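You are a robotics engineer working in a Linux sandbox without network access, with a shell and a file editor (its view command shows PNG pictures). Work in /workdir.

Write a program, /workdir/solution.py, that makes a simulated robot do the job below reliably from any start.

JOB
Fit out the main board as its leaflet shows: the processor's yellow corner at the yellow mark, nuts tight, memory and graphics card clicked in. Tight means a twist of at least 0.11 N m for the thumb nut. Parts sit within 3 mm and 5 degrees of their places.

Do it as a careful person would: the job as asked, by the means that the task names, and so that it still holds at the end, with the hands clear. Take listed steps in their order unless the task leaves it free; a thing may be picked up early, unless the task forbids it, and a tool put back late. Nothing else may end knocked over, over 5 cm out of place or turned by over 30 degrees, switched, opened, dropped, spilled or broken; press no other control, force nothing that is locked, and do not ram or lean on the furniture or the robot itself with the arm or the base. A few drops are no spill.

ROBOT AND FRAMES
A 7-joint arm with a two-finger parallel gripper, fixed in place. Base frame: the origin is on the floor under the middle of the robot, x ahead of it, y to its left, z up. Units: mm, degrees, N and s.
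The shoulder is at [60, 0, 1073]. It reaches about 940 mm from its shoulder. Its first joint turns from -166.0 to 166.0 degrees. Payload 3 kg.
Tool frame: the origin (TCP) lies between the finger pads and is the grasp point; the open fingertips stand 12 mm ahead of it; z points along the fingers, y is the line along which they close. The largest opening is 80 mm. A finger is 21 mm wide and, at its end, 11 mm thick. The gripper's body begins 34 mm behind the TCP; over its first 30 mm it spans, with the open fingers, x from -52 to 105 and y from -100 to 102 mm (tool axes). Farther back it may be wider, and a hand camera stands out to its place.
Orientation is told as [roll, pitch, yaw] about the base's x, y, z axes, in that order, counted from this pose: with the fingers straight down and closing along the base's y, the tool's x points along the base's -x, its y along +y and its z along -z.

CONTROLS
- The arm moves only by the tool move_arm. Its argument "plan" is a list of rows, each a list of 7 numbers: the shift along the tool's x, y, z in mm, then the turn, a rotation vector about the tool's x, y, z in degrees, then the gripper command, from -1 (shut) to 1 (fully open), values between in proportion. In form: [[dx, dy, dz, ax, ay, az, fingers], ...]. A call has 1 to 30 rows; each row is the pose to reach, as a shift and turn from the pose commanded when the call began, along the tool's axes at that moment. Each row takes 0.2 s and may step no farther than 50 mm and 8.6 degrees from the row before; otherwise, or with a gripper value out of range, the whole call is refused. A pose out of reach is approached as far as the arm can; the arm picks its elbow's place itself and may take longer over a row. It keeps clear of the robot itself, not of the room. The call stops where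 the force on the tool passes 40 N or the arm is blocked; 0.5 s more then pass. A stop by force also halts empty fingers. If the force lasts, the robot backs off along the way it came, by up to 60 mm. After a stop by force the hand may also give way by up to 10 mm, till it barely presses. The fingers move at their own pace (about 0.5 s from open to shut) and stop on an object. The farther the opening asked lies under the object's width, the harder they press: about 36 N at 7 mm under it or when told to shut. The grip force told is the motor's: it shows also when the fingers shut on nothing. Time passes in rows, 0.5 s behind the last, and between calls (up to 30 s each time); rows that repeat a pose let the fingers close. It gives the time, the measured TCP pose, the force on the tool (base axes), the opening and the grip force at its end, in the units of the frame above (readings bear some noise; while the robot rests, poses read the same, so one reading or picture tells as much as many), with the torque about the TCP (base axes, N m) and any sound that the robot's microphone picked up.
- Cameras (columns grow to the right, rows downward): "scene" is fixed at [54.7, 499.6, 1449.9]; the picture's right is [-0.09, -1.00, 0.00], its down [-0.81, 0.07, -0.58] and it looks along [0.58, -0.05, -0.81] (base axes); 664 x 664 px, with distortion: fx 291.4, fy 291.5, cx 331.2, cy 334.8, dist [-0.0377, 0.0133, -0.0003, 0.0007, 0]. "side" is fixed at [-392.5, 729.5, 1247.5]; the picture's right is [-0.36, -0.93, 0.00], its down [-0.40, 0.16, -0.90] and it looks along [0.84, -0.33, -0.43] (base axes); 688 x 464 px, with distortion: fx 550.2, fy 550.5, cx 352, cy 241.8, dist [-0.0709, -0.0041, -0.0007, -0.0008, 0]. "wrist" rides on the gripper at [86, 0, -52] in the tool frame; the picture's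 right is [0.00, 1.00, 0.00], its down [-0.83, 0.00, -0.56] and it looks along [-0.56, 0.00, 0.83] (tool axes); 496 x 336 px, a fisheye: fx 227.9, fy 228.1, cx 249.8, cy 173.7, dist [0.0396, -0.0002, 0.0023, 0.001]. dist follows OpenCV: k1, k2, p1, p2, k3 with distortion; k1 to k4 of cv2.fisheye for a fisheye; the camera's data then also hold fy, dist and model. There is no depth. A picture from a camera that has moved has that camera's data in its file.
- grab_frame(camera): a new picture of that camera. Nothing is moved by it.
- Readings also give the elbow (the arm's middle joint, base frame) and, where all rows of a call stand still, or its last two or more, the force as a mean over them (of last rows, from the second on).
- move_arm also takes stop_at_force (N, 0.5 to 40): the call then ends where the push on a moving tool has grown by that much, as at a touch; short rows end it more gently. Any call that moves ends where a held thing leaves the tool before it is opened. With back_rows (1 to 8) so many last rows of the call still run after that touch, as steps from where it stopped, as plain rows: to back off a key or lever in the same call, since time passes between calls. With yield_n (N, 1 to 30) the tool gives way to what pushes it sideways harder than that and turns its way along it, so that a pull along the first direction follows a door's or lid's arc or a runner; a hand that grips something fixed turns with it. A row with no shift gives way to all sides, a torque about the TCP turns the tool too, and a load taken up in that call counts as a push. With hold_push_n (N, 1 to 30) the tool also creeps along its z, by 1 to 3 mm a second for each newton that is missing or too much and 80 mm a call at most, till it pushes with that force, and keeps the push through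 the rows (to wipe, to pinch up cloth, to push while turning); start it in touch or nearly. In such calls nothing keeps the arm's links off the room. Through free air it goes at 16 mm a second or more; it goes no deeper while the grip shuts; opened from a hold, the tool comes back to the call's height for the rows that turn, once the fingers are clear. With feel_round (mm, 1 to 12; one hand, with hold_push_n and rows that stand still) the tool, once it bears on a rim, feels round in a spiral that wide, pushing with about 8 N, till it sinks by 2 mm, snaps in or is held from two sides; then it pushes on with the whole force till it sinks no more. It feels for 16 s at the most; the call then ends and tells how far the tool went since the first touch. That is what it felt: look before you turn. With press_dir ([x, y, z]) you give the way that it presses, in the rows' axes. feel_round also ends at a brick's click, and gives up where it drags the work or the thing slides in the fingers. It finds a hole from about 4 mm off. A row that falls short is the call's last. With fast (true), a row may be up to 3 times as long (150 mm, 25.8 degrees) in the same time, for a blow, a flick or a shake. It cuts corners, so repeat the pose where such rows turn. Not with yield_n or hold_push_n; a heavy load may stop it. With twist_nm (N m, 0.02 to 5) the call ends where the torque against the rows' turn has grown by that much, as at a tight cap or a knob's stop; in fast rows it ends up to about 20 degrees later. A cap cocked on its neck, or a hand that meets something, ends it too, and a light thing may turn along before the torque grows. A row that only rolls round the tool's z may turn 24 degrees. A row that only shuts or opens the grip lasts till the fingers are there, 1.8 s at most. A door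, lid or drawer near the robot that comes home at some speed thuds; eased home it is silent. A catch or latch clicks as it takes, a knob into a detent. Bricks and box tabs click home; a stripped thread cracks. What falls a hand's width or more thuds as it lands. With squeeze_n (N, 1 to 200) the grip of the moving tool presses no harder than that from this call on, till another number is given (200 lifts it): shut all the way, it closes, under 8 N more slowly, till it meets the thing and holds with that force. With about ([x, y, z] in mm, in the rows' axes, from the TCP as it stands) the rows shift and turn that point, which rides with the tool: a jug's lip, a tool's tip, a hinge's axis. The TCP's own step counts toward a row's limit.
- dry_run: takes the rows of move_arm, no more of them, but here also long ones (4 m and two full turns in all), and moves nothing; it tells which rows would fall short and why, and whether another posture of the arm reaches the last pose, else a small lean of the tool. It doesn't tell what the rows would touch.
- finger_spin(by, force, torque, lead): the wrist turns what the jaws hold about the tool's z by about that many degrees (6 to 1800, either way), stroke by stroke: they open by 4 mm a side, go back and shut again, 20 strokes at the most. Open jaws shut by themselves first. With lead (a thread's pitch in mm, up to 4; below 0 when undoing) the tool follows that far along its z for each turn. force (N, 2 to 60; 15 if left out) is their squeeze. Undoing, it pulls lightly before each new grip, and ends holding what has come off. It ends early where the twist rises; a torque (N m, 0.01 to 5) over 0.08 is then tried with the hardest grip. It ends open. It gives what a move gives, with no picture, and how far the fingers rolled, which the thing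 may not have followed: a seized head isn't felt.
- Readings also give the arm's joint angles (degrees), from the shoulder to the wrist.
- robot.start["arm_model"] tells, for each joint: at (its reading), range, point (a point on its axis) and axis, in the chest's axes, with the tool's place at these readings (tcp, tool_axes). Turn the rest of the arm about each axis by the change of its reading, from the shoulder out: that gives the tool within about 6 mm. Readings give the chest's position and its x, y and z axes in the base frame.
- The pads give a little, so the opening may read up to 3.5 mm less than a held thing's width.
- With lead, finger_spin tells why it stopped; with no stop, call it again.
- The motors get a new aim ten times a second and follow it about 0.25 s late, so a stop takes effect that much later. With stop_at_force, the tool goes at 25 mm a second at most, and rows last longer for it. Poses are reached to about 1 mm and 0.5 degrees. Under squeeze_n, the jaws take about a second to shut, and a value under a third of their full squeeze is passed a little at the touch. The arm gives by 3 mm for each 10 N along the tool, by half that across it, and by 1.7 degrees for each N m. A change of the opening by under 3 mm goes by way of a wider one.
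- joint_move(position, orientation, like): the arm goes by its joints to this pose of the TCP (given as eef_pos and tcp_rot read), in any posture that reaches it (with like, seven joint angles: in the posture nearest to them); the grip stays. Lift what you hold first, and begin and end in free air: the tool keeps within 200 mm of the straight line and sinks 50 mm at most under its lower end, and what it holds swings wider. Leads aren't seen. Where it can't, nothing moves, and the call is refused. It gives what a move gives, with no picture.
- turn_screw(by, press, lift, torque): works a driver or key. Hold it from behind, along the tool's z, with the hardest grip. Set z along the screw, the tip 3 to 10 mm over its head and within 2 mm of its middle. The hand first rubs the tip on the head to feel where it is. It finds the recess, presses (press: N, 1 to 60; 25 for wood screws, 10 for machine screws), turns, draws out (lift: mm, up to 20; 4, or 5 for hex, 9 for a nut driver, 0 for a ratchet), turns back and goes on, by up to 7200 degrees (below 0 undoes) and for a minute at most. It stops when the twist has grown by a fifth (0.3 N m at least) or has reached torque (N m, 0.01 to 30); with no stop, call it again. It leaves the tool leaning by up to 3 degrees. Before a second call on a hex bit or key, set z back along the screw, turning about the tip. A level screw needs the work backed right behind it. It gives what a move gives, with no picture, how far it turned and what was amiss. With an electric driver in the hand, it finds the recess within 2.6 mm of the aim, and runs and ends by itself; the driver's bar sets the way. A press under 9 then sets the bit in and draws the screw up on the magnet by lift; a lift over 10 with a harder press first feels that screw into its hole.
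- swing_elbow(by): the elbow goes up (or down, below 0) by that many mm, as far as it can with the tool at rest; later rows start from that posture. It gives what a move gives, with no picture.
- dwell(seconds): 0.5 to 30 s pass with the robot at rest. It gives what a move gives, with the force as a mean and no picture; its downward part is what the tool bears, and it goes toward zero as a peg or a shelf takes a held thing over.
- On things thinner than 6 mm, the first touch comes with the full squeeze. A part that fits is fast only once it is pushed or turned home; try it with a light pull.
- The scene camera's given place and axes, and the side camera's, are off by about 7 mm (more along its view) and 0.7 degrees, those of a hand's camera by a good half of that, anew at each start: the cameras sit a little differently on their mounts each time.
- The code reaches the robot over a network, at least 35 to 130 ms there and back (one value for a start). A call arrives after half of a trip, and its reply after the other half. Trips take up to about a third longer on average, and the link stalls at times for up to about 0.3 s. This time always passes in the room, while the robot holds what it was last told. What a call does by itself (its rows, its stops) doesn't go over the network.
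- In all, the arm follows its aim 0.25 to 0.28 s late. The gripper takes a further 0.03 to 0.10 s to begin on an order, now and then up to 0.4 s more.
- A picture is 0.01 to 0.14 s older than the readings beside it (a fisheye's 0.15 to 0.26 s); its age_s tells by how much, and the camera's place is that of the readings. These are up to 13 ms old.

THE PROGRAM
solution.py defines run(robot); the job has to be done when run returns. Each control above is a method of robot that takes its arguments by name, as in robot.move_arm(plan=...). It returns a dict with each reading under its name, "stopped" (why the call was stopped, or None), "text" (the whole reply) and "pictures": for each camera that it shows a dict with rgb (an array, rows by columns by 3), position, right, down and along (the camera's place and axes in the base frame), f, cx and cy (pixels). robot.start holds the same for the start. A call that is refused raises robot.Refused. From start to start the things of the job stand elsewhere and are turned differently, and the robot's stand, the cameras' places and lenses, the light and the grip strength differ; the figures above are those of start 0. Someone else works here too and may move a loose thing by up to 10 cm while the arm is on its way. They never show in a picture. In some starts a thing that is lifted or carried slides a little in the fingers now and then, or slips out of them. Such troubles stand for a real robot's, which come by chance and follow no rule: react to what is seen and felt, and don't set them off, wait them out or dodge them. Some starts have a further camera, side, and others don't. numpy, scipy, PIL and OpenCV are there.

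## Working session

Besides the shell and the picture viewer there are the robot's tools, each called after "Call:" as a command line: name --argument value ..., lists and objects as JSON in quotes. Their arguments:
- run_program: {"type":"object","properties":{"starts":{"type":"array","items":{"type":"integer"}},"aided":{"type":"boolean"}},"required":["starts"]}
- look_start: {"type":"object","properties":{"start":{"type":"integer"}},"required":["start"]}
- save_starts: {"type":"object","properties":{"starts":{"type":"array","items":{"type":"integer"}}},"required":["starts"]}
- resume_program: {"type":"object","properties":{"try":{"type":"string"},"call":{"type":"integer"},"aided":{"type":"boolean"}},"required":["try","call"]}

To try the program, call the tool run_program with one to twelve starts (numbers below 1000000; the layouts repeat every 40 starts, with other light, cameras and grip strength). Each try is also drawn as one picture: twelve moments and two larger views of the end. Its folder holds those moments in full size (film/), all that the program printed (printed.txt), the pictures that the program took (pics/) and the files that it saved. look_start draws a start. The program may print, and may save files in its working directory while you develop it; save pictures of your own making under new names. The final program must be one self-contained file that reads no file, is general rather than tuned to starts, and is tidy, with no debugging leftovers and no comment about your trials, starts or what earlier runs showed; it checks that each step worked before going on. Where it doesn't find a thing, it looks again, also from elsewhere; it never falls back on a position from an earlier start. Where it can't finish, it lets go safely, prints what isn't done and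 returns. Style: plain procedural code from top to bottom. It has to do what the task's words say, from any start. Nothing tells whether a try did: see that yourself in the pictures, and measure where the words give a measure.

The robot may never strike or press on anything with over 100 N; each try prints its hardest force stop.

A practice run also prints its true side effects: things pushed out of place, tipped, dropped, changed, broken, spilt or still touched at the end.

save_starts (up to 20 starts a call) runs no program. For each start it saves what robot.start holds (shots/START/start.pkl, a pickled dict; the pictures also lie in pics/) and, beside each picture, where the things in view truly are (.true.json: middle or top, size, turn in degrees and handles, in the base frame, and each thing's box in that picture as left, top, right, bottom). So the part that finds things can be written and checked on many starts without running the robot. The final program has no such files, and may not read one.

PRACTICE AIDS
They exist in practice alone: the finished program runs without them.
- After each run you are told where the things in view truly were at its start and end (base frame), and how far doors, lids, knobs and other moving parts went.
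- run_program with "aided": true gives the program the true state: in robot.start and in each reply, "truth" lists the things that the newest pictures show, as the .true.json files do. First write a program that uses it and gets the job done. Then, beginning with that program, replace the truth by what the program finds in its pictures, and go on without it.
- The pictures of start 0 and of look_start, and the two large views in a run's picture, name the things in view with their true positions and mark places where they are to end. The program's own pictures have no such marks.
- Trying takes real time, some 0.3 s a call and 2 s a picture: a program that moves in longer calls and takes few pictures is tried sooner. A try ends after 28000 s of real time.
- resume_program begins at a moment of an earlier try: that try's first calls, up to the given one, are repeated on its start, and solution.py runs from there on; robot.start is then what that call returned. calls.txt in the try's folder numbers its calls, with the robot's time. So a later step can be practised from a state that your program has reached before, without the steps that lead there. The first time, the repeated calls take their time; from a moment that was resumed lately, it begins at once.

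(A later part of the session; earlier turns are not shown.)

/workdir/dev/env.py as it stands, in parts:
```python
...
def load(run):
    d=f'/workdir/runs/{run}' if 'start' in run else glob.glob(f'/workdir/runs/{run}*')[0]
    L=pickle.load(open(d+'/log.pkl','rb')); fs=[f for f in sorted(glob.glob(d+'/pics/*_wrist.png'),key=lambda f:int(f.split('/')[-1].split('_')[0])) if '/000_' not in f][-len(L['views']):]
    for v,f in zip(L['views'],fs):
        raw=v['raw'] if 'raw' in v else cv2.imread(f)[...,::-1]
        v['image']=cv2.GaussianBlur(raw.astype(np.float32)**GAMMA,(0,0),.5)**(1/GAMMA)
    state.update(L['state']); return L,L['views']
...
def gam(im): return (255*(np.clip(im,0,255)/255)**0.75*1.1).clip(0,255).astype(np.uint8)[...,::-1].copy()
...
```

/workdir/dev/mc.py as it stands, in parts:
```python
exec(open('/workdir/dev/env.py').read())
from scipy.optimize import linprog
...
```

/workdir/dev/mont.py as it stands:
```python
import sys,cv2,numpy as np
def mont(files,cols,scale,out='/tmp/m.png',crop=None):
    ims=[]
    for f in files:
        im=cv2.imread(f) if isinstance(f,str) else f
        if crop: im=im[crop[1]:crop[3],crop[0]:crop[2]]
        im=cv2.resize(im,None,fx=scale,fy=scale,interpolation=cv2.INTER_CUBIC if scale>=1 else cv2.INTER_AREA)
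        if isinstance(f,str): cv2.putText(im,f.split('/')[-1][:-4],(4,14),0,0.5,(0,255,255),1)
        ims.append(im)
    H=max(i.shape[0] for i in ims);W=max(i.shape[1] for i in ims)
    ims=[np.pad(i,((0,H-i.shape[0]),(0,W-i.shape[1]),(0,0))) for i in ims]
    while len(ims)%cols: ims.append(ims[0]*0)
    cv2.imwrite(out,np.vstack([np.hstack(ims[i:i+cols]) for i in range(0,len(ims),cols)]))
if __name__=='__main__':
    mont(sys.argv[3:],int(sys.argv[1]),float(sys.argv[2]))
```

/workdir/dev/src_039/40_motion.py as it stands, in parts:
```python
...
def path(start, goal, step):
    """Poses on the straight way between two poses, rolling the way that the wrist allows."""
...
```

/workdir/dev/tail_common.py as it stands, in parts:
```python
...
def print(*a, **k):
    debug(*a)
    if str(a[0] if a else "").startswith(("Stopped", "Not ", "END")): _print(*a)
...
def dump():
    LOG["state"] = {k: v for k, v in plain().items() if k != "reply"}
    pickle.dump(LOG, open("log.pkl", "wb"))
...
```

View /tmp/m434.png

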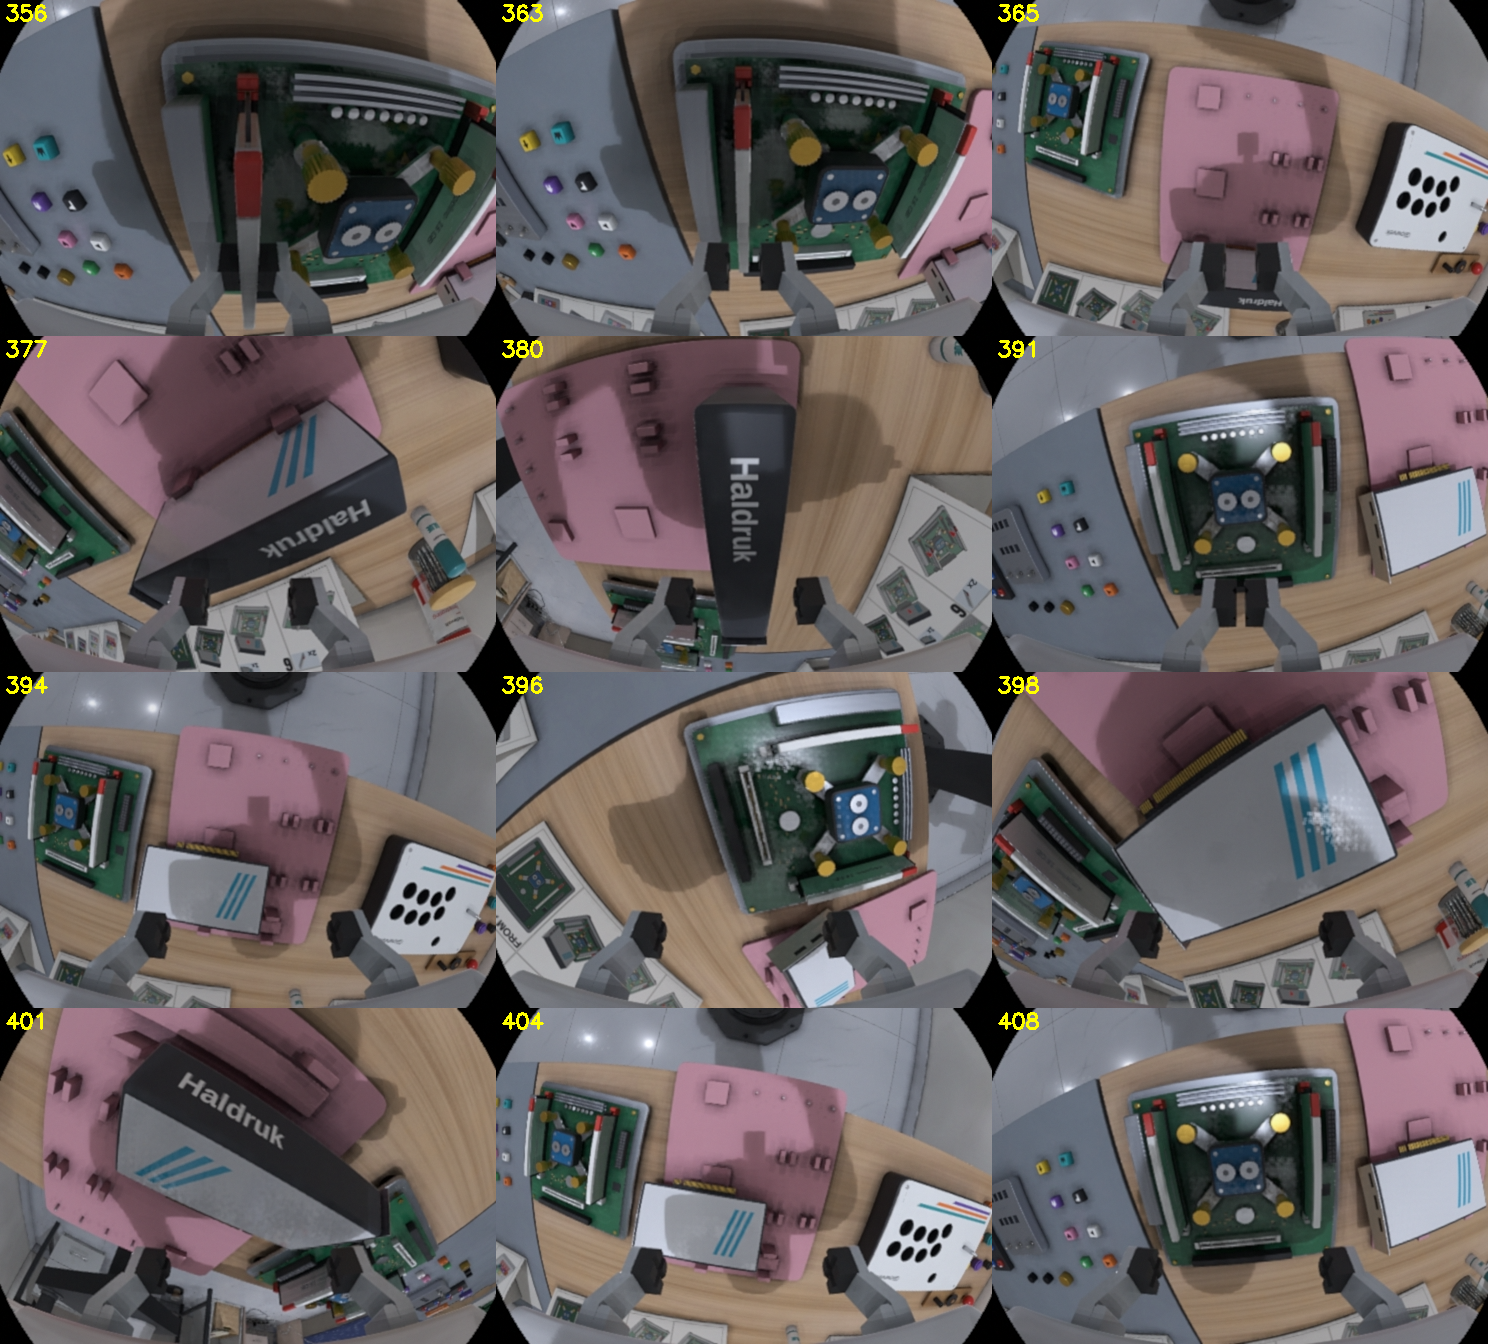

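```bash
cd /workdir; cat src/30_models.py; cat dev/t_drop.py; ls dev
```

```text
# ---------------------------------------------------------------- the things' shapes (mm)

BRIGHT, DARK = (0.4, 0.3, 0.3), (-0.4, -0.3, -0.3)
NOT_GREEN, GREEN = (1, 0, 0), (-0.7, 1, -0.3)
YELLOW, RED, BLUE, PINK = (0.6, 0.4, -1), (1, -0.7, -0.3), (-1, 0.3, 0.7), (0.9, -1.5, 0.6)
GOLD, BRASS, SILVER = (0.35, 0.2, -1), (0.08, 0.92, -1), (-0.2, 0.4, 0.8)

TABLE_Z = 740.0


def block_of(x, y, half_x, half_y, bottom, top):
    """A box as its low and high corners."""
    return np.array([x - half_x, y - half_y, bottom], float), np.array([x + half_x, y + half_y, top], float)


# Main board: origin in the middle of its green face, x toward the port block, y toward the graphics slot.
BOARD_Z = TABLE_Z + 27.4
COOLER_Z = BOARD_Z + 30  # the top of the fitted water block
STUDS = [(-39, -63), (39, 15), (39, -63), (-39, 15)]
SLOTS_X = (-69, 69)
LOOKALIKES = {"memory stick": [(x, -92.4, 11) for x in SLOTS_X],  # the red latches; the yellow mark and the gold rings
              "processor": [(-28.5, -52.6, 0), *[(x, y, 2) for x in (-96, 96) for y in (-96, 96)]]}


def board_outline():
    guide = np.vstack([edge((23.55, 12, 5.9), (23.55, 23.55, 5.9), UP, NOT_GREEN),
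                       edge((23.55, 23.55, 5.9), (12, 23.55, 5.9), UP, NOT_GREEN),
                       edge((20.3, 20.3, 5.9), (20.3, 12, 5.9), UP, BRIGHT),
                       edge((12, 20.3, 5.9), (20.3, 20.3, 5.9), UP, BRIGHT)])
    return np.vstack([
        polygon([(-35.1, -49.5), (-25.3, -58.9), (-25.3, -49.5)], 0.2, YELLOW),
        disc(0, 36, 3.9, 9.6, NOT_GREEN, 24),
        rectangle(-36.9, 60.9, 61.4, 70.5, 10.45, NOT_GREEN, 4),
        rectangle(-50, 50, -89.35, -86.75, 10.8, BRIGHT, 8),
        *[placed(shift(0, -24) @ spin(z=yaw), guide) for yaw in (0, 90, 180, 270)],
        *[disc(x, -80.9, 5.45, 2.5, BRIGHT, 6) for x in range(-27, 28, 9)],
        *[disc(x, y, 10.75, 5.3, NOT_GREEN) for x, y in STUDS],
        *[disc(x, y, 1.75, 2.3, YELLOW, 6) for x in (-96, 96) for y in (-96, 96)],
        *[rectangle(x - 4.3, x + 4.3, -96.85, -87.95, 13.1, RED) for x in SLOTS_X],
        *[rectangle(x - 4.3, x + 4.3, 39.9, 48.85, 13.1, NOT_GREEN) for x in SLOTS_X]])


BOARD = board_outline()
BOARD_BOXES = [block_of(0, 0, 112.5, 112.5, -27, -0.5), block_of(95.5, -29, 8.5, 59, 0, 19.5),
               block_of(-94.5, -42.5, 5.5, 26.5, 0, 12), block_of(0, -92.5, 50, 5.5, 0, 10),
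               block_of(10, 91, 60, 5.5, 0, 11.7), block_of(12, 66, 48, 4, 0, 9.5),
               block_of(0, -81, 30, 3, 0, 5.5), block_of(0, 36, 8, 8, 0, 4), block_of(0, -24, 20, 20, 0, 3),
               *[block_of(i * x, j * y - 24, 23.75 - x, 23.75 - y, 0, 6)
                 for x, y in ((17.9, 21.9), (21.9, 17.9)) for i in (-1, 1) for j in (-1, 1)],
               *[block_of(x, -24, 4, 72, 0, 8) for x in SLOTS_X],
               *[block_of(x, y, 4.3, 4.5, 0, 13) for x in SLOTS_X for y in (-92.4, 44.4)],
               *[block_of(x, y, half, half, 0, top) for x, y in STUDS for half, top in ((4.5, 11), (1.5, 23))]]

# Parts holder: origin in the middle of its pink face, y away from the robot.
HOLDER_Z = TABLE_Z + 9
HOLDER = np.vstack([placed(spin(z=yaw), edge((15 - half, -other, 0), (half - 15, -other, 0), UP, PINK, 6))
                    for yaw, half, other in ((0, 122.4, 160), (90, 160, 122.4), (180, 122.4, 160), (270, 160, 122.4))])
PEDESTAL = (59.3, -120.3)
HOLDER_BOXES = [block_of(0, 0, 122.5, 160, -9, 0), block_of(*PEDESTAL, 15, 15, 0, 9), block_of(45, 0, 20, 20, 0, 6),
                *[block_of(x, -128, 2, 2, 0, 8) for x in (7, -30, -67, -104)],
                *[block_of(x, y, 10.5, 8.5, 0, 15) for x in (-97.5, -47.5) for y in (-51, 39)],
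                *[block_of(x, y, 10, 4, 0, 30) for x in (-52, 50) for y in (94, 141)],
                block_of(0, 121.5, 72, 11.5, 0, 11)]
CARD_HOME = (1, 117.8, 56.4)


# The parts have their origins in their middles, and their axes as they lie on the board.

PROCESSOR = np.vstack([polygon([(-18.2, -18.2), (-3.3, -18.2), (-18.2, -3.3)], 2.6, YELLOW, 1.5),
                       rectangle(-19.3, 19.3, -19.3, 19.3, 2.0, SILVER, 3)])


def cooler_outline(eye):
    arm = np.vstack([disc(55.2, 0, -6.55, 2.65, DARK, 8), np.roll(disc(55.2, 0, -6.55, 7.45, SILVER, 14), 3, 0)[:7],
                     edge((38, -7.45, -6.55), (55, -7.45, -6.55), UP, SILVER, 3),
                     edge((55, 7.45, -6.55), (38, 7.45, -6.55), UP, SILVER, 3)])
    arms = np.vstack([placed(spin(z=yaw), arm) for yaw in (45, 135, 225, 315)])
    side = np.vstack([edge((22.05, -16, 9.5), (22.05, 16, 9.5), UP, BLUE, 4), disc(17.5, 17.5, 9.9, 1.7, NOT_GREEN, 6)])
    return np.vstack([arms[~hidden_by(eye, arms[:, :3], [block_of(0, 0, 25, 25, -6, 9)])],
                      *[placed(spin(z=yaw), side) for yaw in (0, 90, 180, 270)],
                      *[disc(x, 0, 12.3, 8.15, NOT_GREEN, 20) for x in (-10.5, 10.5)],
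                      *[disc(x, 0, 12.3, 2.65, DARK, 8) for x in (-10.5, 10.5)]])


def nut_outline(eye):
    head, neck = drum_contour(eye, 7.9, 1.1, 13, GOLD, 24), drum_contour(eye, 5.05, -12.8, 1.1, GOLD)
    return np.vstack([head[~behind_drum(eye, head[:, :3], 5.5, -13, -1)],
                      neck[~behind_drum(eye, neck[:, :3], 8.5, 0.5, 13)]])


def stick_face(side):
    """A frame in a memory stick: x along it, y toward its top, z out of the face on that side."""
    return spin(y=90 * side) @ spin(z=90 * side)


def memory_outline(eye):
    side = 1 if eye[0] > 0 else -1
    cap = box_contour(eye, (-3.48, -61.1, 15.2), (3.48, -42.1, 20.5), RED, 1.2)
    cap[cap[:, 2] < 15.3, 0] = 3.48 * side
    if abs(unit(eye)[0]) < 0.62 and eye[2] > 0:
        top = chain([(3.47, -42), (3.47, 61.1), (-3.47, 61.1), (-3.47, -42)], 20.5, SILVER, (4, 1, 4))
        return np.vstack([cap, top])
    bar = box_contour(eye, (-3.48, -42, 15.2), (3.48, 61.1, 20.5), SILVER, 6)
    face = np.vstack([chain([(-61.2, 9), (-61.2, -13.6), (61.2, -13.6), (61.2, 9)], 3.4, BRIGHT, (4, 7, 4)),
                      chain([(-66.2, -16.5), (-66.2, -20.1), (66.2, -20.1), (66.2, -16.5)], 0.65, GOLD, (2, 7, 2))])
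    return np.vstack([cap[::2], bar[bar[:, 2] > 17], placed(stick_face(side), face)])


def card_outline(eye):
    stripes = [polygon([(x, -30), (x + 5.5, -30), (x + 25.55, 33.1), (x + 20.05, 33.1)], 0, BLUE, 7)
               for x in (-71.3, -61.35, -51.4)]
    plate = np.vstack([*stripes, rectangle(-84.15, 79.9, -43, 45.95, 0, BRIGHT, 10)])
    rows = [placed(shift(y=-18.4) @ spin(x=90), plate)]
    for x, top, left, right in ((-66.3, 5.1, -5.2, 1.7), (-59.6, 5.1, 1.7, -2), (-47.1, 5.7, 2.8, -3.5),
                                (-37.85, 5.7, 3.1, -4.5), (-18.6, 5.7, 3.1, 2.5)):  # the stems of the maker's name
        stem = [(x + 1.1, right), (x + 1.1, top), (x - 1.1, top), (x - 1.1, left)]
        rows += [chain(stem, 50.05, BRIGHT, (2, 2, 2), 0.4),
                 chain([(x - 1.1, -5.2), (x + 1.1, -5.2)], 50.05, BRIGHT, (2,))]
    rim = chain([(80, 15.35), (-84.1, 15.35), (-84.1, -15.35), (80, -15.35)], 46.8, DARK, (6.5, 4, 6.5))
    rim[:, 9:12] = unit(eye - rim[:, :3])
    rim[:, 6:9] = unit(np.cross(rim[:, 9:12], rim[:, 3:6]))
    rim[:, :3] -= 3 * rim[:, 6:9]  # the cover's edges are rounded
    rows.append(rim[rim[:, 8] < 0.05])
    if eye[0] > 75:  # the bracket's top
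        rows.append(chain([(84.7, 18.2), (83.25, 18.2), (83.25, -18.2), (84.7, -18.2)], 56.7, BRIGHT, (2, 2.5, 2), 0.4))
    if eye[0] > 88:  # its ports
        rows += [placed(shift(84.55) @ spin(y=90), rectangle(z, z + 16, -12.55, -6.3, 0, DARK, 4))
                 for z in (-32.5, -7.9)]
    return np.vstack(rows)


def tipped(angle, height, yaw_step):
    return [(frame(turn=angle * np.array(axis)), height, yaw_step)
            for axis in ((1, 0, 0), (-1, 0, 0), (0, 1, 0), (0, -1, 0))]


# For each part: its outline, how many of its points must be in sight, and its boxes; the coloured spot that gives it
# away (place, mix, least tint, size); the ways it rests (turn, height of its middle, step between the yaws tried) and
# how far such a pose may be off; the ways it may lie after a fall; and the places that the holder has for it.
PARTS = {
    "processor": {
        "outline": PROCESSOR, "points": 35, "boxes": [block_of(0, 0, 20, 20, -2, 2)],
        "spot": ((-13.2, -13.2, 2.6), GOLD, 0.14, 10), "rests": [(spin(), 7, 6)], "slack": (5, 5, 5, 1, 1, 5),
        "falls": [(spin(), 16, 6), *tipped(18, 9, 6)], "homes": [(*PEDESTAL, 11)]},
    "water block": {
        "outline": cooler_outline, "points": 80,
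        "boxes": [block_of(0, 0, 25, 25, -12, 10),
                  *[block_of(x * k, y * k, 7, 7, -10, -6.5) for x in (-1, 1) for y in (-1, 1) for k in (30, 39)]],
        "spot": ((0, 0, 10), BLUE, 0.12, 44), "rests": [(spin(), 16, 6)], "slack": (6, 6, 6, 6, 6, 6),
        "falls": [(spin(), 30, 6), *tipped(18, 24, 6)], "homes": [(45, 0, 18)]},
    "thumb nut": {
        "outline": nut_outline, "points": 16,
        "boxes": [block_of(0, 0, 7, 7, 1, 13), block_of(0, 0, 4.5, 4.5, -13, 1)],
        "spot": ((0, 0, 3), BRASS, 0.42, 20),
        "rests": [(spin(), 13, 360), (spin(x=180), 13, 360), (spin(x=90), 8, 20)], "slack": (4, 4, 0.5, 0.5, 0.5, 10),
        "falls": [(spin(x=tilt), height, 20) for tilt, height in ((30, 14), (65, 12), (90, 16), (115, 11), (150, 15))],
        "homes": []},
    "memory stick": {
        "outline": memory_outline, "points": 45, "boxes": [block_of(0, 0, 3.3, 66.5, -20.5, 20.5)],
        "spot": ((0, -51.7, 18), PINK, 0.54, 9), "rests": [(spin(), 20.5, 2)], "slack": (4, 4, 0.7, 0.3, 0.3, 4),
        "falls": [(spin(), 32, 3), (spin(y=180), 20.5, 3),
                  *[(spin(x=pitch) @ spin(y=side * tilt), height, 3) for side in (-1, 1)
                    for pitch, tilt, height in ((0, 90, 4), (0, 90, 19), (0, 60, 13), (0, 30, 20), (0, 130, 16),
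                                                (13, 85, 17), (-13, 85, 17))]],
        "homes": [(-47.5, -5, 20.5), (-97.5, -5, 20.5)]},
    "graphics card": {
        "outline": card_outline, "points": 80,
        "boxes": [block_of(0, 0, 85, 18.5, -45, 50), block_of(84, 0, 1, 18.5, 50, 57),
                  block_of(0, -14, 45, 1, -56, -45)],
        "spot": ((-47, -18.5, 4), BLUE, 0.12, 34), "rests": [(spin(), 56, 4)], "slack": (8, 8, 2, 2, 1, 5),
        "falls": [(spin(x=-tilt), height, 4) for tilt, height in
                  ((0, 66), (-25, 57), (20, 51), (45, 46), (60, 39), (75, 30), (90, 18.5))],
        "homes": [CARD_HOME]},
}
FALLEN_SLACK = (8, 8, 8, 12, 12, 8)
PLATES = ("memory stick", "graphics card")  # they stand on edge, and click in

# The leaflet's steps: each part and its place on the board.
STEPS = [("processor", shift(0, -24, 5.4)),
         ("water block", shift(0, -24, 19.4)),
         *[("thumb nut", shift(x, y, 25.9)) for x, y in STUDS],
         *[("memory stick", shift(x, -24, 22.9)) for x in SLOTS_X],
         ("graphics card", shift(12, 80, 58.5))]


# ======== drop test: parts are let fall on the way to the board, and have to be got back
rng = np.random.default_rng()
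def drop_on_way(place):
    kind = state["held"]["kind"]
    seat = cheapest(seats(kind, place, inverse(state["held"]["pose"])), lambda seat: crowding(over(seat, 4), state["width"] + 9, obstacles()))[1]
    goal = over(seat, ENTRY[kind][0] + 18)
    global follow
    real, got = follow, []
    follow = lambda poses, **o: got.append(poses) or True
    travel(goal); follow = real
    poses = got[0]
    rows = [row for before, pose in zip([state["aim"], *poses], poses) for row in path(before, pose, 48)][:-2]
    k = int(np.clip(round(len(rows) * rng.uniform(LOW, 1.1)), 2, len(rows)))
    rows = (rows + rows[-1:] * 3)[:k + 2]
    plan = []
    for i, pose in enumerate(rows):
        step = inverse(state["aim"]) @ pose
        plan.append([*map(float, step[:3, 3]), *map(float, turn_of(step)), -1.0 if i < k - 1 else float((state["held"]["width"] + 7) / 40 - 1)])
    note(state["robot"].move_arm(plan=plan[:30])); state["aim"] = state["tool"]
    set_fingers(0)
    print("DROPPED", kind, "row", k, "of", len(rows) - 2, P(state["tool"]))
def regain(kind, place):
    if state["placed"] is not None and resume(kind):
        print("ON STUD"); raise Impasse("on stud")
    take(kind, place)
def drops(kind, place, count):
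    for i in range(count):
        persist(regain, kind, place)
        if i: print("REGAINED", kind)
        home = state["held"]["from"][:3, 3] if i == 0 else home
        if i and np.linalg.norm(state["held"]["from"][:3, 3] - home) > 60:
            try: travel(shift(*(home + (0, 0, 45) - (state["aim"] @ state["held"]["pose"])[:3, 3])) @ state["aim"])
            except Trouble: persist(recover); continue
        drop_on_way(place)
        state["slides"] = []; state["met"] = []; LOG["drop"] = LOG.get("drop", 0) + 1
        persist(recover)
    persist(regain, kind, place)
    print("REGAINED", kind)
def quick_tighten(seat, height):
    state["held"] = None
    spin_nut(seat, height, by=400, force=20, torque=0.08)
def persist(action, *arguments):
    for attempt in range(TRIES):
        try:
            if attempt: recover()
            return action(*arguments)
        except Trouble as trouble:
            debug("TROUBLE", trouble); brief(); last = trouble
    raise last
def trial(robot):
    global tighten, check_fitted
    begin(Counted(robot)); calibrate(); survey()
    COUNTS = PLANS[int(rng.integers(len(PLANS)))]; print("PLAN", COUNTS)
    tighten = quick_tighten; check_fitted = lambda kind, seat: None
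    for index, (kind, place) in enumerate(STEPS[:len(COUNTS)]):
        if len(state["fitted"]) > index: continue
        try:
            debug("=====", kind)
            if kind not in ("processor", "graphics card"): persist(clear_holder)
            if COUNTS[index]: drops(kind, place, COUNTS[index])
            if index < len(COUNTS) - 1:
                persist(install, kind, place)
                if kind == "thumb nut": state["fitted"][-1] = (kind, raised(state["fitted"][-1][1], 3.5))
        except (Trouble, Impasse, robot.Refused) as trouble:
            print(f"Stopped: {trouble}. after drop {LOG.get('drop')}")
            if kind != "memory stick": break
            if state["held"]: let_go()
            state["fitted"] += STEPS[len(state["fitted"]):8]
    print("END drops", LOG.get("drop"), COUNTS)
ba.py
base.py
cal.py
dl.sh
ed.py
env.py
final_032.py
final_039.py
geo.py
layouts.py
lg.sh
lib.py
mc.py
mont.py
nutset.py
src_034
src_038
src_039
startcrop.py
strip.py
t_all.py
t_blk.py
t_card.py
t_cpu.py
t_cpu2.py
t_drop.py
t_flat.py
t_invert.py
t_nut.py
t_nut2.py
t_torque.py
t_unwind.py
t_views.py
tail_common.py
```

```bash
cd /workdir; cat src/10_geometry.py; sed -n 1,313p src/20_vision.py | grep -n -E "^def |^    \"\"\"" | head -80; for d in runs/038_*; do echo $d; grep -a -E "see graphics|raise card" $d/log.txt | tail -2 | cut -c1-150; done
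```

```text
import cv2
import numpy as np
from scipy.spatial.transform import Rotation

UP = np.array([0.0, 0.0, 1.0])
DOWNWARD = np.diag([-1.0, 1.0, -1.0, 1.0])  # the tool with tcp_rot = [0, 0, 0]


# ---------------------------------------------------------------- frames (4 x 4 matrices, mm and degrees)

def frame(at=(0, 0, 0), turn=(0, 0, 0)):
    """A frame from a place and a rotation vector."""
    result = np.eye(4)
    result[:3, :3] = Rotation.from_rotvec(np.array(turn, float), degrees=True).as_matrix()
    result[:3, 3] = at
    return result


def shift(x=0.0, y=0.0, z=0.0):
    return frame((x, y, z))


def spin(x=0.0, y=0.0, z=0.0):
    return frame(turn=(x, y, z))


def inverse(pose):
    return np.linalg.inv(pose)


def carry(pose, points):
    """Points given in a frame, told in the frame's parent."""
    return np.asarray(points, float) @ pose[:3, :3].T + pose[:3, 3]


def turn_of(pose):
    return Rotation.from_matrix(pose[:3, :3]).as_rotvec(degrees=True)


def yaw_of(pose):
    return np.degrees(np.arctan2(-pose[0, 1], pose[1, 1]))


def tilt_of(pose):
    return np.degrees(np.arccos(np.clip(pose[2, 2], -1, 1)))


def wrap(angle):
    return (angle + 180.0) % 360.0 - 180.0


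def unit(vectors):
    vectors = np.asarray(vectors, float)
    return vectors / np.maximum(np.linalg.norm(vectors, axis=-1, keepdims=True), 1e-9)


def gap(first, second):
    """Distance and angle between two frames."""
    step = inverse(first) @ second
    return np.linalg.norm(step[:3, 3]), np.linalg.norm(turn_of(step))
8:def make_view(picture, tool=None, width=80.0):
9:    """A picture with its lens and its frame; a wrist picture also keeps the tool's frame and the opening."""
20:def by_hue(view):
21:    """The view by its yellowness alone; in it, brass looks the same in light and shade."""
27:def camera_of(view):
31:def to_pixels(view, local):
32:    """Pixels of points given in the camera's frame."""
48:def project(view, points):
52:def colours_at(view, pixels):
59:def hidden_by(eye, points, boxes):
60:    """Which points lie behind one of the boxes (low and high corners), seen from the eye."""
71:def finger_boxes(width, margin=0.0):
72:    """The fingers in the tool frame, at this opening."""
81:def in_sight(view, points):
82:    """Which points fall inside the picture and are neither behind the hand nor behind the view's screens."""
102:def edge(start, end, normal, mix, step=2.0, margin=0.8):
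103:    """A straight edge with its face on the left, seen against the normal."""
112:def chain(corners, z, mix, steps, margin=0.8):
113:    """Edges of a level face, from corner to corner counterclockwise."""
117:def polygon(corners, z, mix, step=2.0):
121:def rectangle(x0, x1, y0, y1, z, mix, step=2.0):
125:def disc(x, y, z, radius, mix, count=12):
131:def box_contour(eye, low, high, mix, step=3.0):
132:    """The edges that bound a box as the eye sees it."""
149:def drum_contour(eye, radius, bottom, top, mix, count=16):
150:    """The edges that bound an upright cylinder as the eye sees it."""
169:def behind_drum(eye, points, radius, bottom, top):
170:    """Which points have an upright cylinder on their line of sight, before or behind them."""
175:def placed(pose, outline):
176:    """An outline moved by a frame."""
181:def half_light(view, pixels, along, across):
182:    """Edge pixels moved across their edges to where the light is half the one side's and half the other's."""
192:def match_edges(view, outline, pose, reach):
193:    """For each edge point in sight: the nearest fitting edge in the picture, within reach pixels."""
219:def misses(views, matches, pose, mount):
220:    """How many pixels each edge point lies off its match."""
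226:def fit(outline, guess, views, slack, reaches=(6, 4, 3, 2, 2), mount_slack=(0,) * 6, axes=None, least=0):
227:    """Moves the outline from the guess till it lies on the wrist pictures' edges.
232:    """
259:def search(outline, middle, span, step, turns, view, probe, keep=5):
260:    """Of the turns on a level grid round a place: the poses at which the outline best parts inside from outside."""
282:def yawed(yaws, pose=np.eye(4)):
286:def best_fit(outline, guesses, views, slack, **options):
290:def plan_picture(view, middle, span, step):
291:    """The level plane round a place as the view shows it: the grid's points and their colours, black if unseen."""
297:def tint(colours, mix):
298:    """How strongly the colours hold a mix, whatever their brightness."""
302:def patches(view, middle, span, mix, least, size, count=3):
303:    """Middles of the patches, about size mm wide, whose tint passes the least; the plainest first."""
runs/038_start334
see graphics card (766.04 317.90 758.25 | yaw -91.68 tilt 88.98) [0.54, 0.52] fallen
raise card (453.09 80.82 -9.99 | 0.98 -0.38 -48.26) -40.54804961563289
runs/038_start337
see graphics card (620.60 473.92 763.59 | yaw 43.10 tilt 89.50) [0.58, 0.56] fallen
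raise card (185.05 110.93 -4.23 | 0.01 3.93 14.10) -15.5784652011741
runs/038_start339
raise card (221.70 109.43 32.98 | -18.65 -6.05 -33.59) 95.92982709742098
see graphics card (643.66 579.61 789.95 | yaw 122.50 tilt 47.97) [0.19, 0.28] fallen
runs/038_start340
see graphics card (421.72 688.02 805.50 | yaw -46.05 tilt 0.44) [0.93] 
see graphics card (421.78 687.99 805.41 | yaw -46.16 tilt 0.33) [0.91] 
runs/038_start341
see graphics card (640.16 597.13 768.36 | yaw 134.74 tilt 101.28) [np.float64(0.7), np.float64(0.68)] fallen
raise card (149.05 141.59 10.60 | -11.30 -0.33 -4.35) 117.8030985817884
runs/038_start342
see graphics card (347.98 718.52 805.29 | yaw -40.21 tilt 0.27) [0.95] 
see graphics card (347.91 718.50 805.36 | yaw -40.14 tilt 0.35) [0.84] 
runs/038_start343
see graphics card (479.62 659.20 805.81 | yaw -43.07 tilt 0.21) [0.95] 
see graphics card (479.63 659.19 805.87 | yaw -43.05 tilt 0.24) [0.93] 
runs/038_start344
see graphics card (464.20 569.48 818.19 | yaw -45.08 tilt 15.32) [0.85, 0.83] fallen
see graphics card (464.29 569.66 818.11 | yaw -44.88 tilt 15.31) [0.84, 0.17] fallen
runs/038_start345
see graphics card (566.03 471.55 827.11 | yaw -36.98 tilt 0.34) [0.91, 0.89] 
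see graphics card (566.00 471.51 827.15 | yaw -37.00 tilt 0.40) [0.9, 0.88] 
runs/038_start346
see graphics card (441.78 678.86 805.22 | yaw -45.69 tilt 0.40) [0.95] 
see graphics card (441.75 678.86 805.25 | yaw -45.71 tilt 0.41) [0.89] 
runs/038_start347
see graphics card (459.71 630.02 804.96 | yaw -44.83 tilt 0.24) [0.93] 
see graphics card (459.72 630.01 804.97 | yaw -44.84 tilt 0.22) [0.93] 
runs/038_start348
see graphics card (640.27 372.07 827.09 | yaw 53.29 tilt 0.21) [0.95, 0.81] 
see graphics card (640.23 372.09 827.07 | yaw 53.33 tilt 0.25) [0.88, 0.14] 
```

```bash
cd /workdir; python3 - <<'EOF'
import sys,glob; sys.path.insert(0,'dev')
from mont import mont
import cv2
ims=[]
for r in (334,337,339,340,341,342,343,344,345,347,348):
    im=cv2.imread(f'runs/038_start{r}/film.png')
    a=im[600:1000,120:520]; a=cv2.imread(sorted(glob.glob(f'runs/038_start{r}/film/*.png'))[-1]); 
    h,w=a.shape[:2]; a=cv2.resize(a[int(.3*h):int(.75*h),int(.25*w):int(.75*w)],(400,360),interpolation=cv2.INTER_CUBIC); cv2.putText(a,str(r),(5,20),0,.7,(0,255,255),2); ims.append(a)
mont(ims,4,1)
EOF
sed -n 226,313p src/20_vision.py
```

```text
def fit(outline, guess, views, slack, reaches=(6, 4, 3, 2, 2), mount_slack=(0,) * 6, axes=None, least=0):
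    """Moves the outline from the guess till it lies on the wrist pictures' edges.

    slack tells how far the guess may be off along and about the axes; mount_slack does so for the camera's
    mount, which is then corrected too. Returns the pose and the share of the edge points in sight (counted as
    no fewer than least) that were found.
    """
    pivot = shift(*guess[:3, 3]) if axes is None else axes
    spread = np.array([*slack, *mount_slack], float)
    free = np.flatnonzero(spread)
    values, mount = np.zeros(12), state["mount"]

    def frames(v):
        return pivot @ frame(v[:3], v[3:6]) @ inverse(pivot) @ guess, mount @ frame(v[6:9], v[9:])

    for reach in reaches:
        matches = [match_edges(view, outline, frames(values)[0], reach) for view in views]
        weight = np.concatenate([match["weight"] for match in matches])
        if len(weight) < 6:
            return guess, 0.0
        miss = misses(views, matches, *frames(values))
        slope = np.array([misses(views, matches, *frames(values + 0.01 * np.eye(12)[i])) - miss
                          for i in free]).T / 0.01
        step, prior = np.zeros(len(free)), 1 / spread[free] ** 2
        for scale in reach * np.array([0.6, 0.4, 0.25, 0.2, 0.2]):
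            trust = weight / (1 + ((miss + slope @ step) / scale) ** 2) ** 2
            step = -np.linalg.solve(slope.T @ (slope * trust[:, None]) + np.diag(prior),
                                    slope.T @ (trust * miss) + prior * values[free])
        values[free] += step
        pose, state["mount"] = frames(values)
    return pose, float(weight @ np.exp(-0.5 * ((miss + slope @ step) / 0.7) ** 2)) / max(len(weight), least)


def search(outline, middle, span, step, turns, view, probe, keep=5):
    """Of the turns on a level grid round a place: the poses at which the outline best parts inside from outside."""
    offsets = np.arange(-span, span + 0.01, step)
    places = np.array([(x, y, 0) for x in offsets for y in offsets]) + middle
    camera, merits, drawn_for = camera_of(view), [], np.zeros(3)
    for turn in turns:
        eye = carry(inverse(turn), camera[:3, 3] - middle)
        if unit(eye) @ unit(drawn_for) < 0.985:
            rows, drawn_for = outline(eye) if callable(outline) else outline, eye
            rows = rows[np.linspace(0, len(rows) - 1, min(len(rows), 110)).astype(int)]
        probes = carry(turn, rows[:, :3] + probe * np.array([1, -1])[:, None, None] * rows[:, 6:9])
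        local = (probes @ camera[:3, :3])[:, None] + carry(inverse(camera), places)[:, None]
        inside, outside = colours_at(view, to_pixels(view, local.astype(np.float32)))
        contrast = ((inside - outside) * rows[:, 12:15]).sum(2) / ((inside + outside).mean(2) / 2 + 30)
        merits.append(np.clip(contrast / 0.2, -0.5, 1).mean(1))
    chosen = []
    for index in np.argsort(-np.concatenate(merits))[:300]:
        pose = shift(*places[index % len(places)]) @ turns[index // len(places)]
        if len(chosen) < keep and all(np.greater(gap(pose, other), (2.5 * probe, 12)).any() for other in chosen):
            chosen.append(pose)
    return chosen


def yawed(yaws, pose=np.eye(4)):
    return [spin(z=yaw) @ pose for yaw in yaws]


def best_fit(outline, guesses, views, slack, **options):
    return max((fit(outline, guess, views, slack, **options) for guess in guesses), key=lambda found: found[1])


def plan_picture(view, middle, span, step):
    """The level plane round a place as the view shows it: the grid's points and their colours, black if unseen."""
    offsets = np.arange(-span, span + 0.01, step)
    points = np.stack([*np.meshgrid(offsets, offsets, indexing="ij"), np.zeros((len(offsets),) * 2)], -1) + middle
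    return points, colours_at(view, project(view, points)) * in_sight(view, points)[..., None]


def tint(colours, mix):
    """How strongly the colours hold a mix, whatever their brightness."""
    return colours @ np.array(mix, np.float32) / (colours.mean(-1) + 15)


def patches(view, middle, span, mix, least, size, count=3):
    """Middles of the patches, about size mm wide, whose tint passes the least; the plainest first."""
    step = max(size / 12, span / 200)
    points, colours = plan_picture(view, middle, span, step)
    mask = np.clip((tint(colours, mix) - least) / 0.1 + 0.5, 0, 1).astype(np.float32)
    inner, outer = (cv2.GaussianBlur(mask, (0, 0), k * size / step, borderType=cv2.BORDER_CONSTANT)
                    for k in (0.33, 0.8))
    fill, found = inner - 0.8 * outer, []
    while len(found) < count and fill.max() > 0.08:
        found.append(points[np.unravel_index(fill.argmax(), fill.shape)])
        fill[np.linalg.norm(points - found[-1], axis=-1) < size] = 0
    return found
```

View /tmp/m.png

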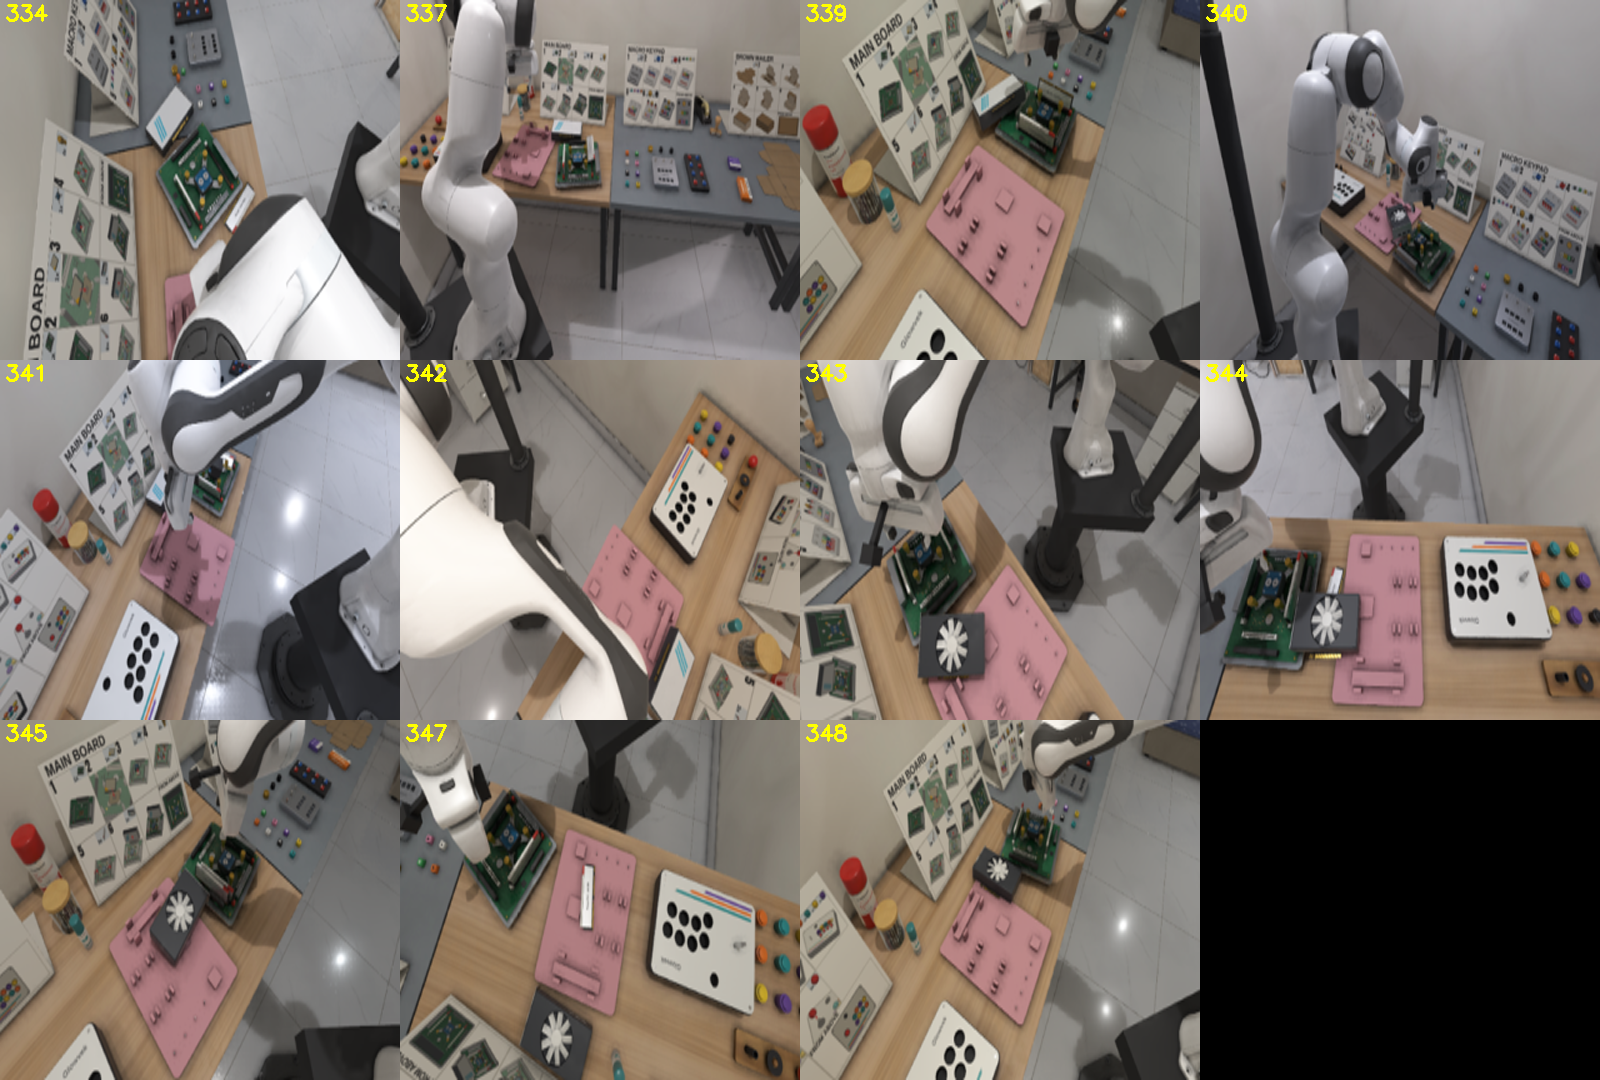

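```bash
cd /workdir; cat > /tmp/f1.py <<'EOF'
exec(open('/workdir/dev/env.py').read())
import pickle
out={}
P0={340:None,343:None,344:None,345:None,347:None,348:None}
for r in P0:
    d=f'/workdir/runs/038_start{r}'
    L=pickle.load(open(d+'/log.pkl','rb')); fs=[f for f in sorted(glob.glob(d+'/pics/*_wrist.png'),key=lambda f:int(f.split('/')[-1].split('_')[0])) if '/000_' not in f][-len(L['views']):]
    lines=open(d+'/log.txt',errors='ignore').read().split('\n'); n=None; last=None
    for l in lines:
        if l.startswith('  #'): n=int(l.split()[0][1:])
        if l.startswith('DROPPED graphics'): last=n
    vs=L['views'][last+1:last+31]
    for v,f in zip(vs,fs[last+1:]): v['raw']=cv2.imread(f)[...,::-1].copy()
    out[r]=(vs,{k:v for k,v in L['state'].items() if k in('board','holder','mount','fitted')})
    print(r,last,len(L['views']),len(vs))
pickle.dump(out,open('/tmp/fan.pkl','wb'))
ims=[]
for r in out:
    for k in (1,2,4,5): 
        im=gam(out[r][0][k]['raw'].astype(float)); cv2.putText(im,f'{r} {k}',(5,20),0,.7,(0,255,255),2); ims.append(im)
mont(ims,4,0.8)
EOF
python3 /tmp/f1.py; sed -n 1,60p src/20_vision.py; sed -n 98,226p src/20_vision.py
```

```text
340 122 180 30
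343 75 133 30
344 93 151 30
345 181 239 30
347 131 189 30
348 87 145 30


# ---------------------------------------------------------------- pictures

GAMMA = 2.2


def make_view(picture, tool=None, width=80.0):
    """A picture with its lens and its frame; a wrist picture also keeps the tool's frame and the opening."""
    told = np.eye(4)
    told[:3, :3] = Rotation.from_matrix(np.array([picture[k] for k in ("right", "down", "along")]).T).as_matrix()
    told[:3, 3] = picture["position"]
    image = cv2.GaussianBlur(np.asarray(picture["rgb"], np.float32) ** GAMMA, (0, 0), 0.5) ** (1 / GAMMA)
    return {"image": image, "told": told, "tool": tool, "width": width,
            "focus": np.array([picture["f"], picture.get("fy", picture["f"])]),
            "middle": np.array([picture["cx"], picture["cy"]]),
            "dist": np.array(picture.get("dist", np.zeros(5)), float), "fisheye": picture.get("model") == "fisheye"}


def by_hue(view):
    """The view by its yellowness alone; in it, brass looks the same in light and shade."""
    image = view["image"]
    yellow = image[..., :2].min(2)
    return dict(view, image=130 * np.dstack([yellow, yellow, image[..., 2]]) / (image.mean(2, keepdims=True) + 15))


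def camera_of(view):
    return view["told"] if view["tool"] is None else view["tool"] @ state["mount"]


def to_pixels(view, local):
    """Pixels of points given in the camera's frame."""
    k = view["dist"]
    if view["fisheye"]:
        radius = np.maximum(np.hypot(local[..., 0], local[..., 1]), 1e-9)
        angle = np.arctan2(radius, local[..., 2])
        a2 = angle ** 2
        flat = local[..., :2] * (angle * (1 + a2 * (k[0] + a2 * (k[1] + a2 * (k[2] + a2 * k[3])))) / radius)[..., None]
    else:
        x, y = np.moveaxis(local[..., :2] / np.maximum(local[..., 2:], 1e-3), -1, 0)
        r2 = np.minimum(x * x + y * y, 4.0)
        gain = 1 + r2 * (k[0] + r2 * (k[1] + r2 * k[4]))
        flat = np.stack([x * gain + 2 * k[2] * x * y + k[3] * (r2 + 2 * x * x),
                         y * gain + 2 * k[3] * x * y + k[2] * (r2 + 2 * y * y)], -1)
    return flat * view["focus"] + view["middle"]


def project(view, points):
    return to_pixels(view, carry(inverse(camera_of(view)), points))


def colours_at(view, pixels):
    flat = pixels.reshape(-1, 2).astype(np.float32)
    padded = np.resize(flat, (len(flat) // 1000 + 1, 1000, 2))
    colours = cv2.remap(view["image"], padded, None, cv2.INTER_LINEAR, borderMode=cv2.BORDER_REPLICATE)
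    return colours.reshape(-1, 3)[:len(flat)].reshape(*pixels.shape[:-1], 3)


def hidden_by(eye, points, boxes):
    """Which points lie behind one of the boxes (low and high corners), seen from the eye."""
# ---------------------------------------------------------------- outlines, and fitting them to pictures
# An outline is a table with a row for each edge point: its place, the edge's direction, the direction
# into the face, the face's normal, and the mix of red, green and blue that is higher inside than outside.

def edge(start, end, normal, mix, step=2.0, margin=0.8):
    """A straight edge with its face on the left, seen against the normal."""
    start, end = np.array(start, float), np.array(end, float)
    length = np.linalg.norm(end - start)
    along = (end - start) / length
    count = max(1, round((length - 2 * margin) / step))
    places = start + np.outer(margin + (np.arange(count) + 0.5) / count * (length - 2 * margin), along)
    return np.c_[places, np.tile(np.r_[along, np.cross(normal, along), normal, mix], (count, 1))]


def chain(corners, z, mix, steps, margin=0.8):
    """Edges of a level face, from corner to corner counterclockwise."""
    return np.vstack([edge((*a, z), (*b, z), UP, mix, step, margin) for a, b, step in zip(corners, corners[1:], steps)])


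def polygon(corners, z, mix, step=2.0):
    return chain([*corners, corners[0]], z, mix, [step] * len(corners))


def rectangle(x0, x1, y0, y1, z, mix, step=2.0):
    return polygon([(x0, y0), (x1, y0), (x1, y1), (x0, y1)], z, mix, step)


def disc(x, y, z, radius, mix, count=12):
    angle = np.arange(count) * 2 * np.pi / count
    out = np.c_[np.cos(angle), np.sin(angle), np.zeros(count)]
    return np.c_[out * radius + (x, y, z), np.cross(UP, out), -out, np.tile(np.r_[UP, mix], (count, 1))]


def box_contour(eye, low, high, mix, step=3.0):
    """The edges that bound a box as the eye sees it."""
    low, high = np.array(low, float), np.array(high, float)
    middle, half, axes = (low + high) / 2, (high - low) / 2, np.eye(3)
    rows = []
    for normal in (*axes, *-axes):
        for side in (*axes, *-axes):
            if normal @ side == 0 and (eye - middle) @ normal > half @ abs(normal) \
                    and (eye - middle) @ side <= half @ abs(side):
                along = np.cross(normal, side)
                part = edge(middle + half * (normal + side - along), middle + half * (normal + side + along),
                            normal, mix, step)
                sight = unit(eye - part[:, :3])
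                part[:, 6:9], part[:, 9:12] = unit(np.cross(sight, along)), sight
                rows.append(part)
    return np.vstack(rows)


def drum_contour(eye, radius, bottom, top, mix, count=16):
    """The edges that bound an upright cylinder as the eye sees it."""
    rims = [disc(0, 0, z, radius, mix, count) for z in (bottom, top)]
    facing = ((rims[0][:, :2] - eye[:2]) * rims[0][:, 6:8]).sum(1) > 0
    rows = [rims[0][facing != (eye[2] < bottom)], rims[1][facing != (eye[2] > top)]]
    if not facing.any():
        rows = [rims[int(eye[2] > top)]]
    else:
        swing = np.degrees(np.arccos(min(radius / np.hypot(*eye[:2]), 1)))
        for side in (-1, 1):
            out = carry(spin(z=side * swing), unit(eye * (1, 1, 0)))
            rows.append(edge(radius * out + bottom * UP, radius * out + top * UP, np.cross(out, UP), mix))
            rows[-1][:, 6:9] = -out
    rows = np.vstack(rows)
    rows[:, 9:12] = unit(eye - rows[:, :3])
    inward = unit(np.cross(rows[:, 9:12], rows[:, 3:6]))
    rows[:, 6:9] = inward * np.sign((inward * ((bottom + top) / 2 * UP - rows[:, :3])).sum(1, keepdims=True))
    return rows


def behind_drum(eye, points, radius, bottom, top):
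    """Which points have an upright cylinder on their line of sight, before or behind them."""
    line = points[:, None] + np.linspace(-40, 40, 161)[:, None] * unit(eye - points)[:, None]
    return ((np.hypot(line[..., 0], line[..., 1]) < radius) & (line[..., 2] > bottom) & (line[..., 2] < top)).any(1)


def placed(pose, outline):
    """An outline moved by a frame."""
    turned = (outline[:, 3:12].reshape(-1, 3, 3) @ pose[:3, :3].T).reshape(-1, 9)
    return np.c_[carry(pose, outline[:, :3]), turned, outline[:, 12:]]


def half_light(view, pixels, along, across):
    """Edge pixels moved across their edges to where the light is half the one side's and half the other's."""
    for _ in range(2):
        line = pixels[:, None] + np.linspace(-2.2, 2.2, 9)[:, None] * across[:, None]
        light = sum(colours_at(view, line + k * along[:, None]) ** GAMMA for k in (-0.7, 0.7))
        light -= light[:, :1]
        blend = np.clip((light * light[:, -1:]).sum(2) / ((light[:, -1:] ** 2).sum(2) + 1), 0, 1)
        pixels = pixels + np.clip(2.2 - 0.55 * (blend.sum(1, keepdims=True) - 0.5), -0.8, 0.8) * across
    return pixels


def match_edges(view, outline, pose, reach):
    """For each edge point in sight: the nearest fitting edge in the picture, within reach pixels."""
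    eye = carry(inverse(pose), camera_of(view)[:3, 3])
    rows = outline(eye) if callable(outline) else outline
    rows = rows[(unit(eye - rows[:, :3]) * rows[:, 9:12]).sum(1) > 0.12]
    rows = rows[in_sight(view, carry(pose, rows[:, :3]))]
    pixels, ahead, inside = (project(view, carry(pose, rows[:, :3] + d))
                             for d in (0, 0.2 * rows[:, 3:6], 0.2 * rows[:, 6:9]))
    along = unit(ahead - pixels)
    across = along[:, ::-1] * (1, -1)
    across *= np.sign((across * (inside - pixels)).sum(1, keepdims=True))
    steps = np.arange(-reach - 1, reach + 1.01, 0.5)
    line = pixels[:, None] + steps[:, None] * across[:, None]
    colours = sum(colours_at(view, line + k * along[:, None]) for k in (-0.7, 0.7)) / 2
    level = (colours * rows[:, None, 12:15]).sum(2)
    rise = level[:, 3:] - level[:, :-3]
    steps = (steps[3:] + steps[:-3]) / 2
    left, peak, right = rise[:, :-2], rise[:, 1:-1], rise[:, 2:]
    merit = np.where((peak >= left) & (peak > right), peak, 0) * np.exp(-0.5 * (steps[1:-1] / reach) ** 2)
    best = np.arange(len(rows)), merit.argmax(1)
    left, peak, right = left[best], peak[best], right[best]
    offset = steps[1:-1][best[1]] + 0.25 * (right - left) / np.maximum(2 * peak - left - right, 1e-3)
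    weight = np.clip((peak / (colours.mean((1, 2)) + 30) - 0.025) / 0.08, 0, 1) * (merit[best] > 0)
    goal = half_light(view.get("plain", view), pixels + np.clip(offset, -reach, reach)[:, None] * across, along, across)
    return {"rows": rows, "across": across, "goal": goal, "weight": weight}


def misses(views, matches, pose, mount):
    """How many pixels each edge point lies off its match."""
    return np.concatenate([
        ((to_pixels(view, carry(inverse(view["tool"] @ mount) @ pose, match["rows"][:, :3])) - match["goal"])
         * match["across"]).sum(1) for view, match in zip(views, matches)])


def fit(outline, guess, views, slack, reaches=(6, 4, 3, 2, 2), mount_slack=(0,) * 6, axes=None, least=0):
```

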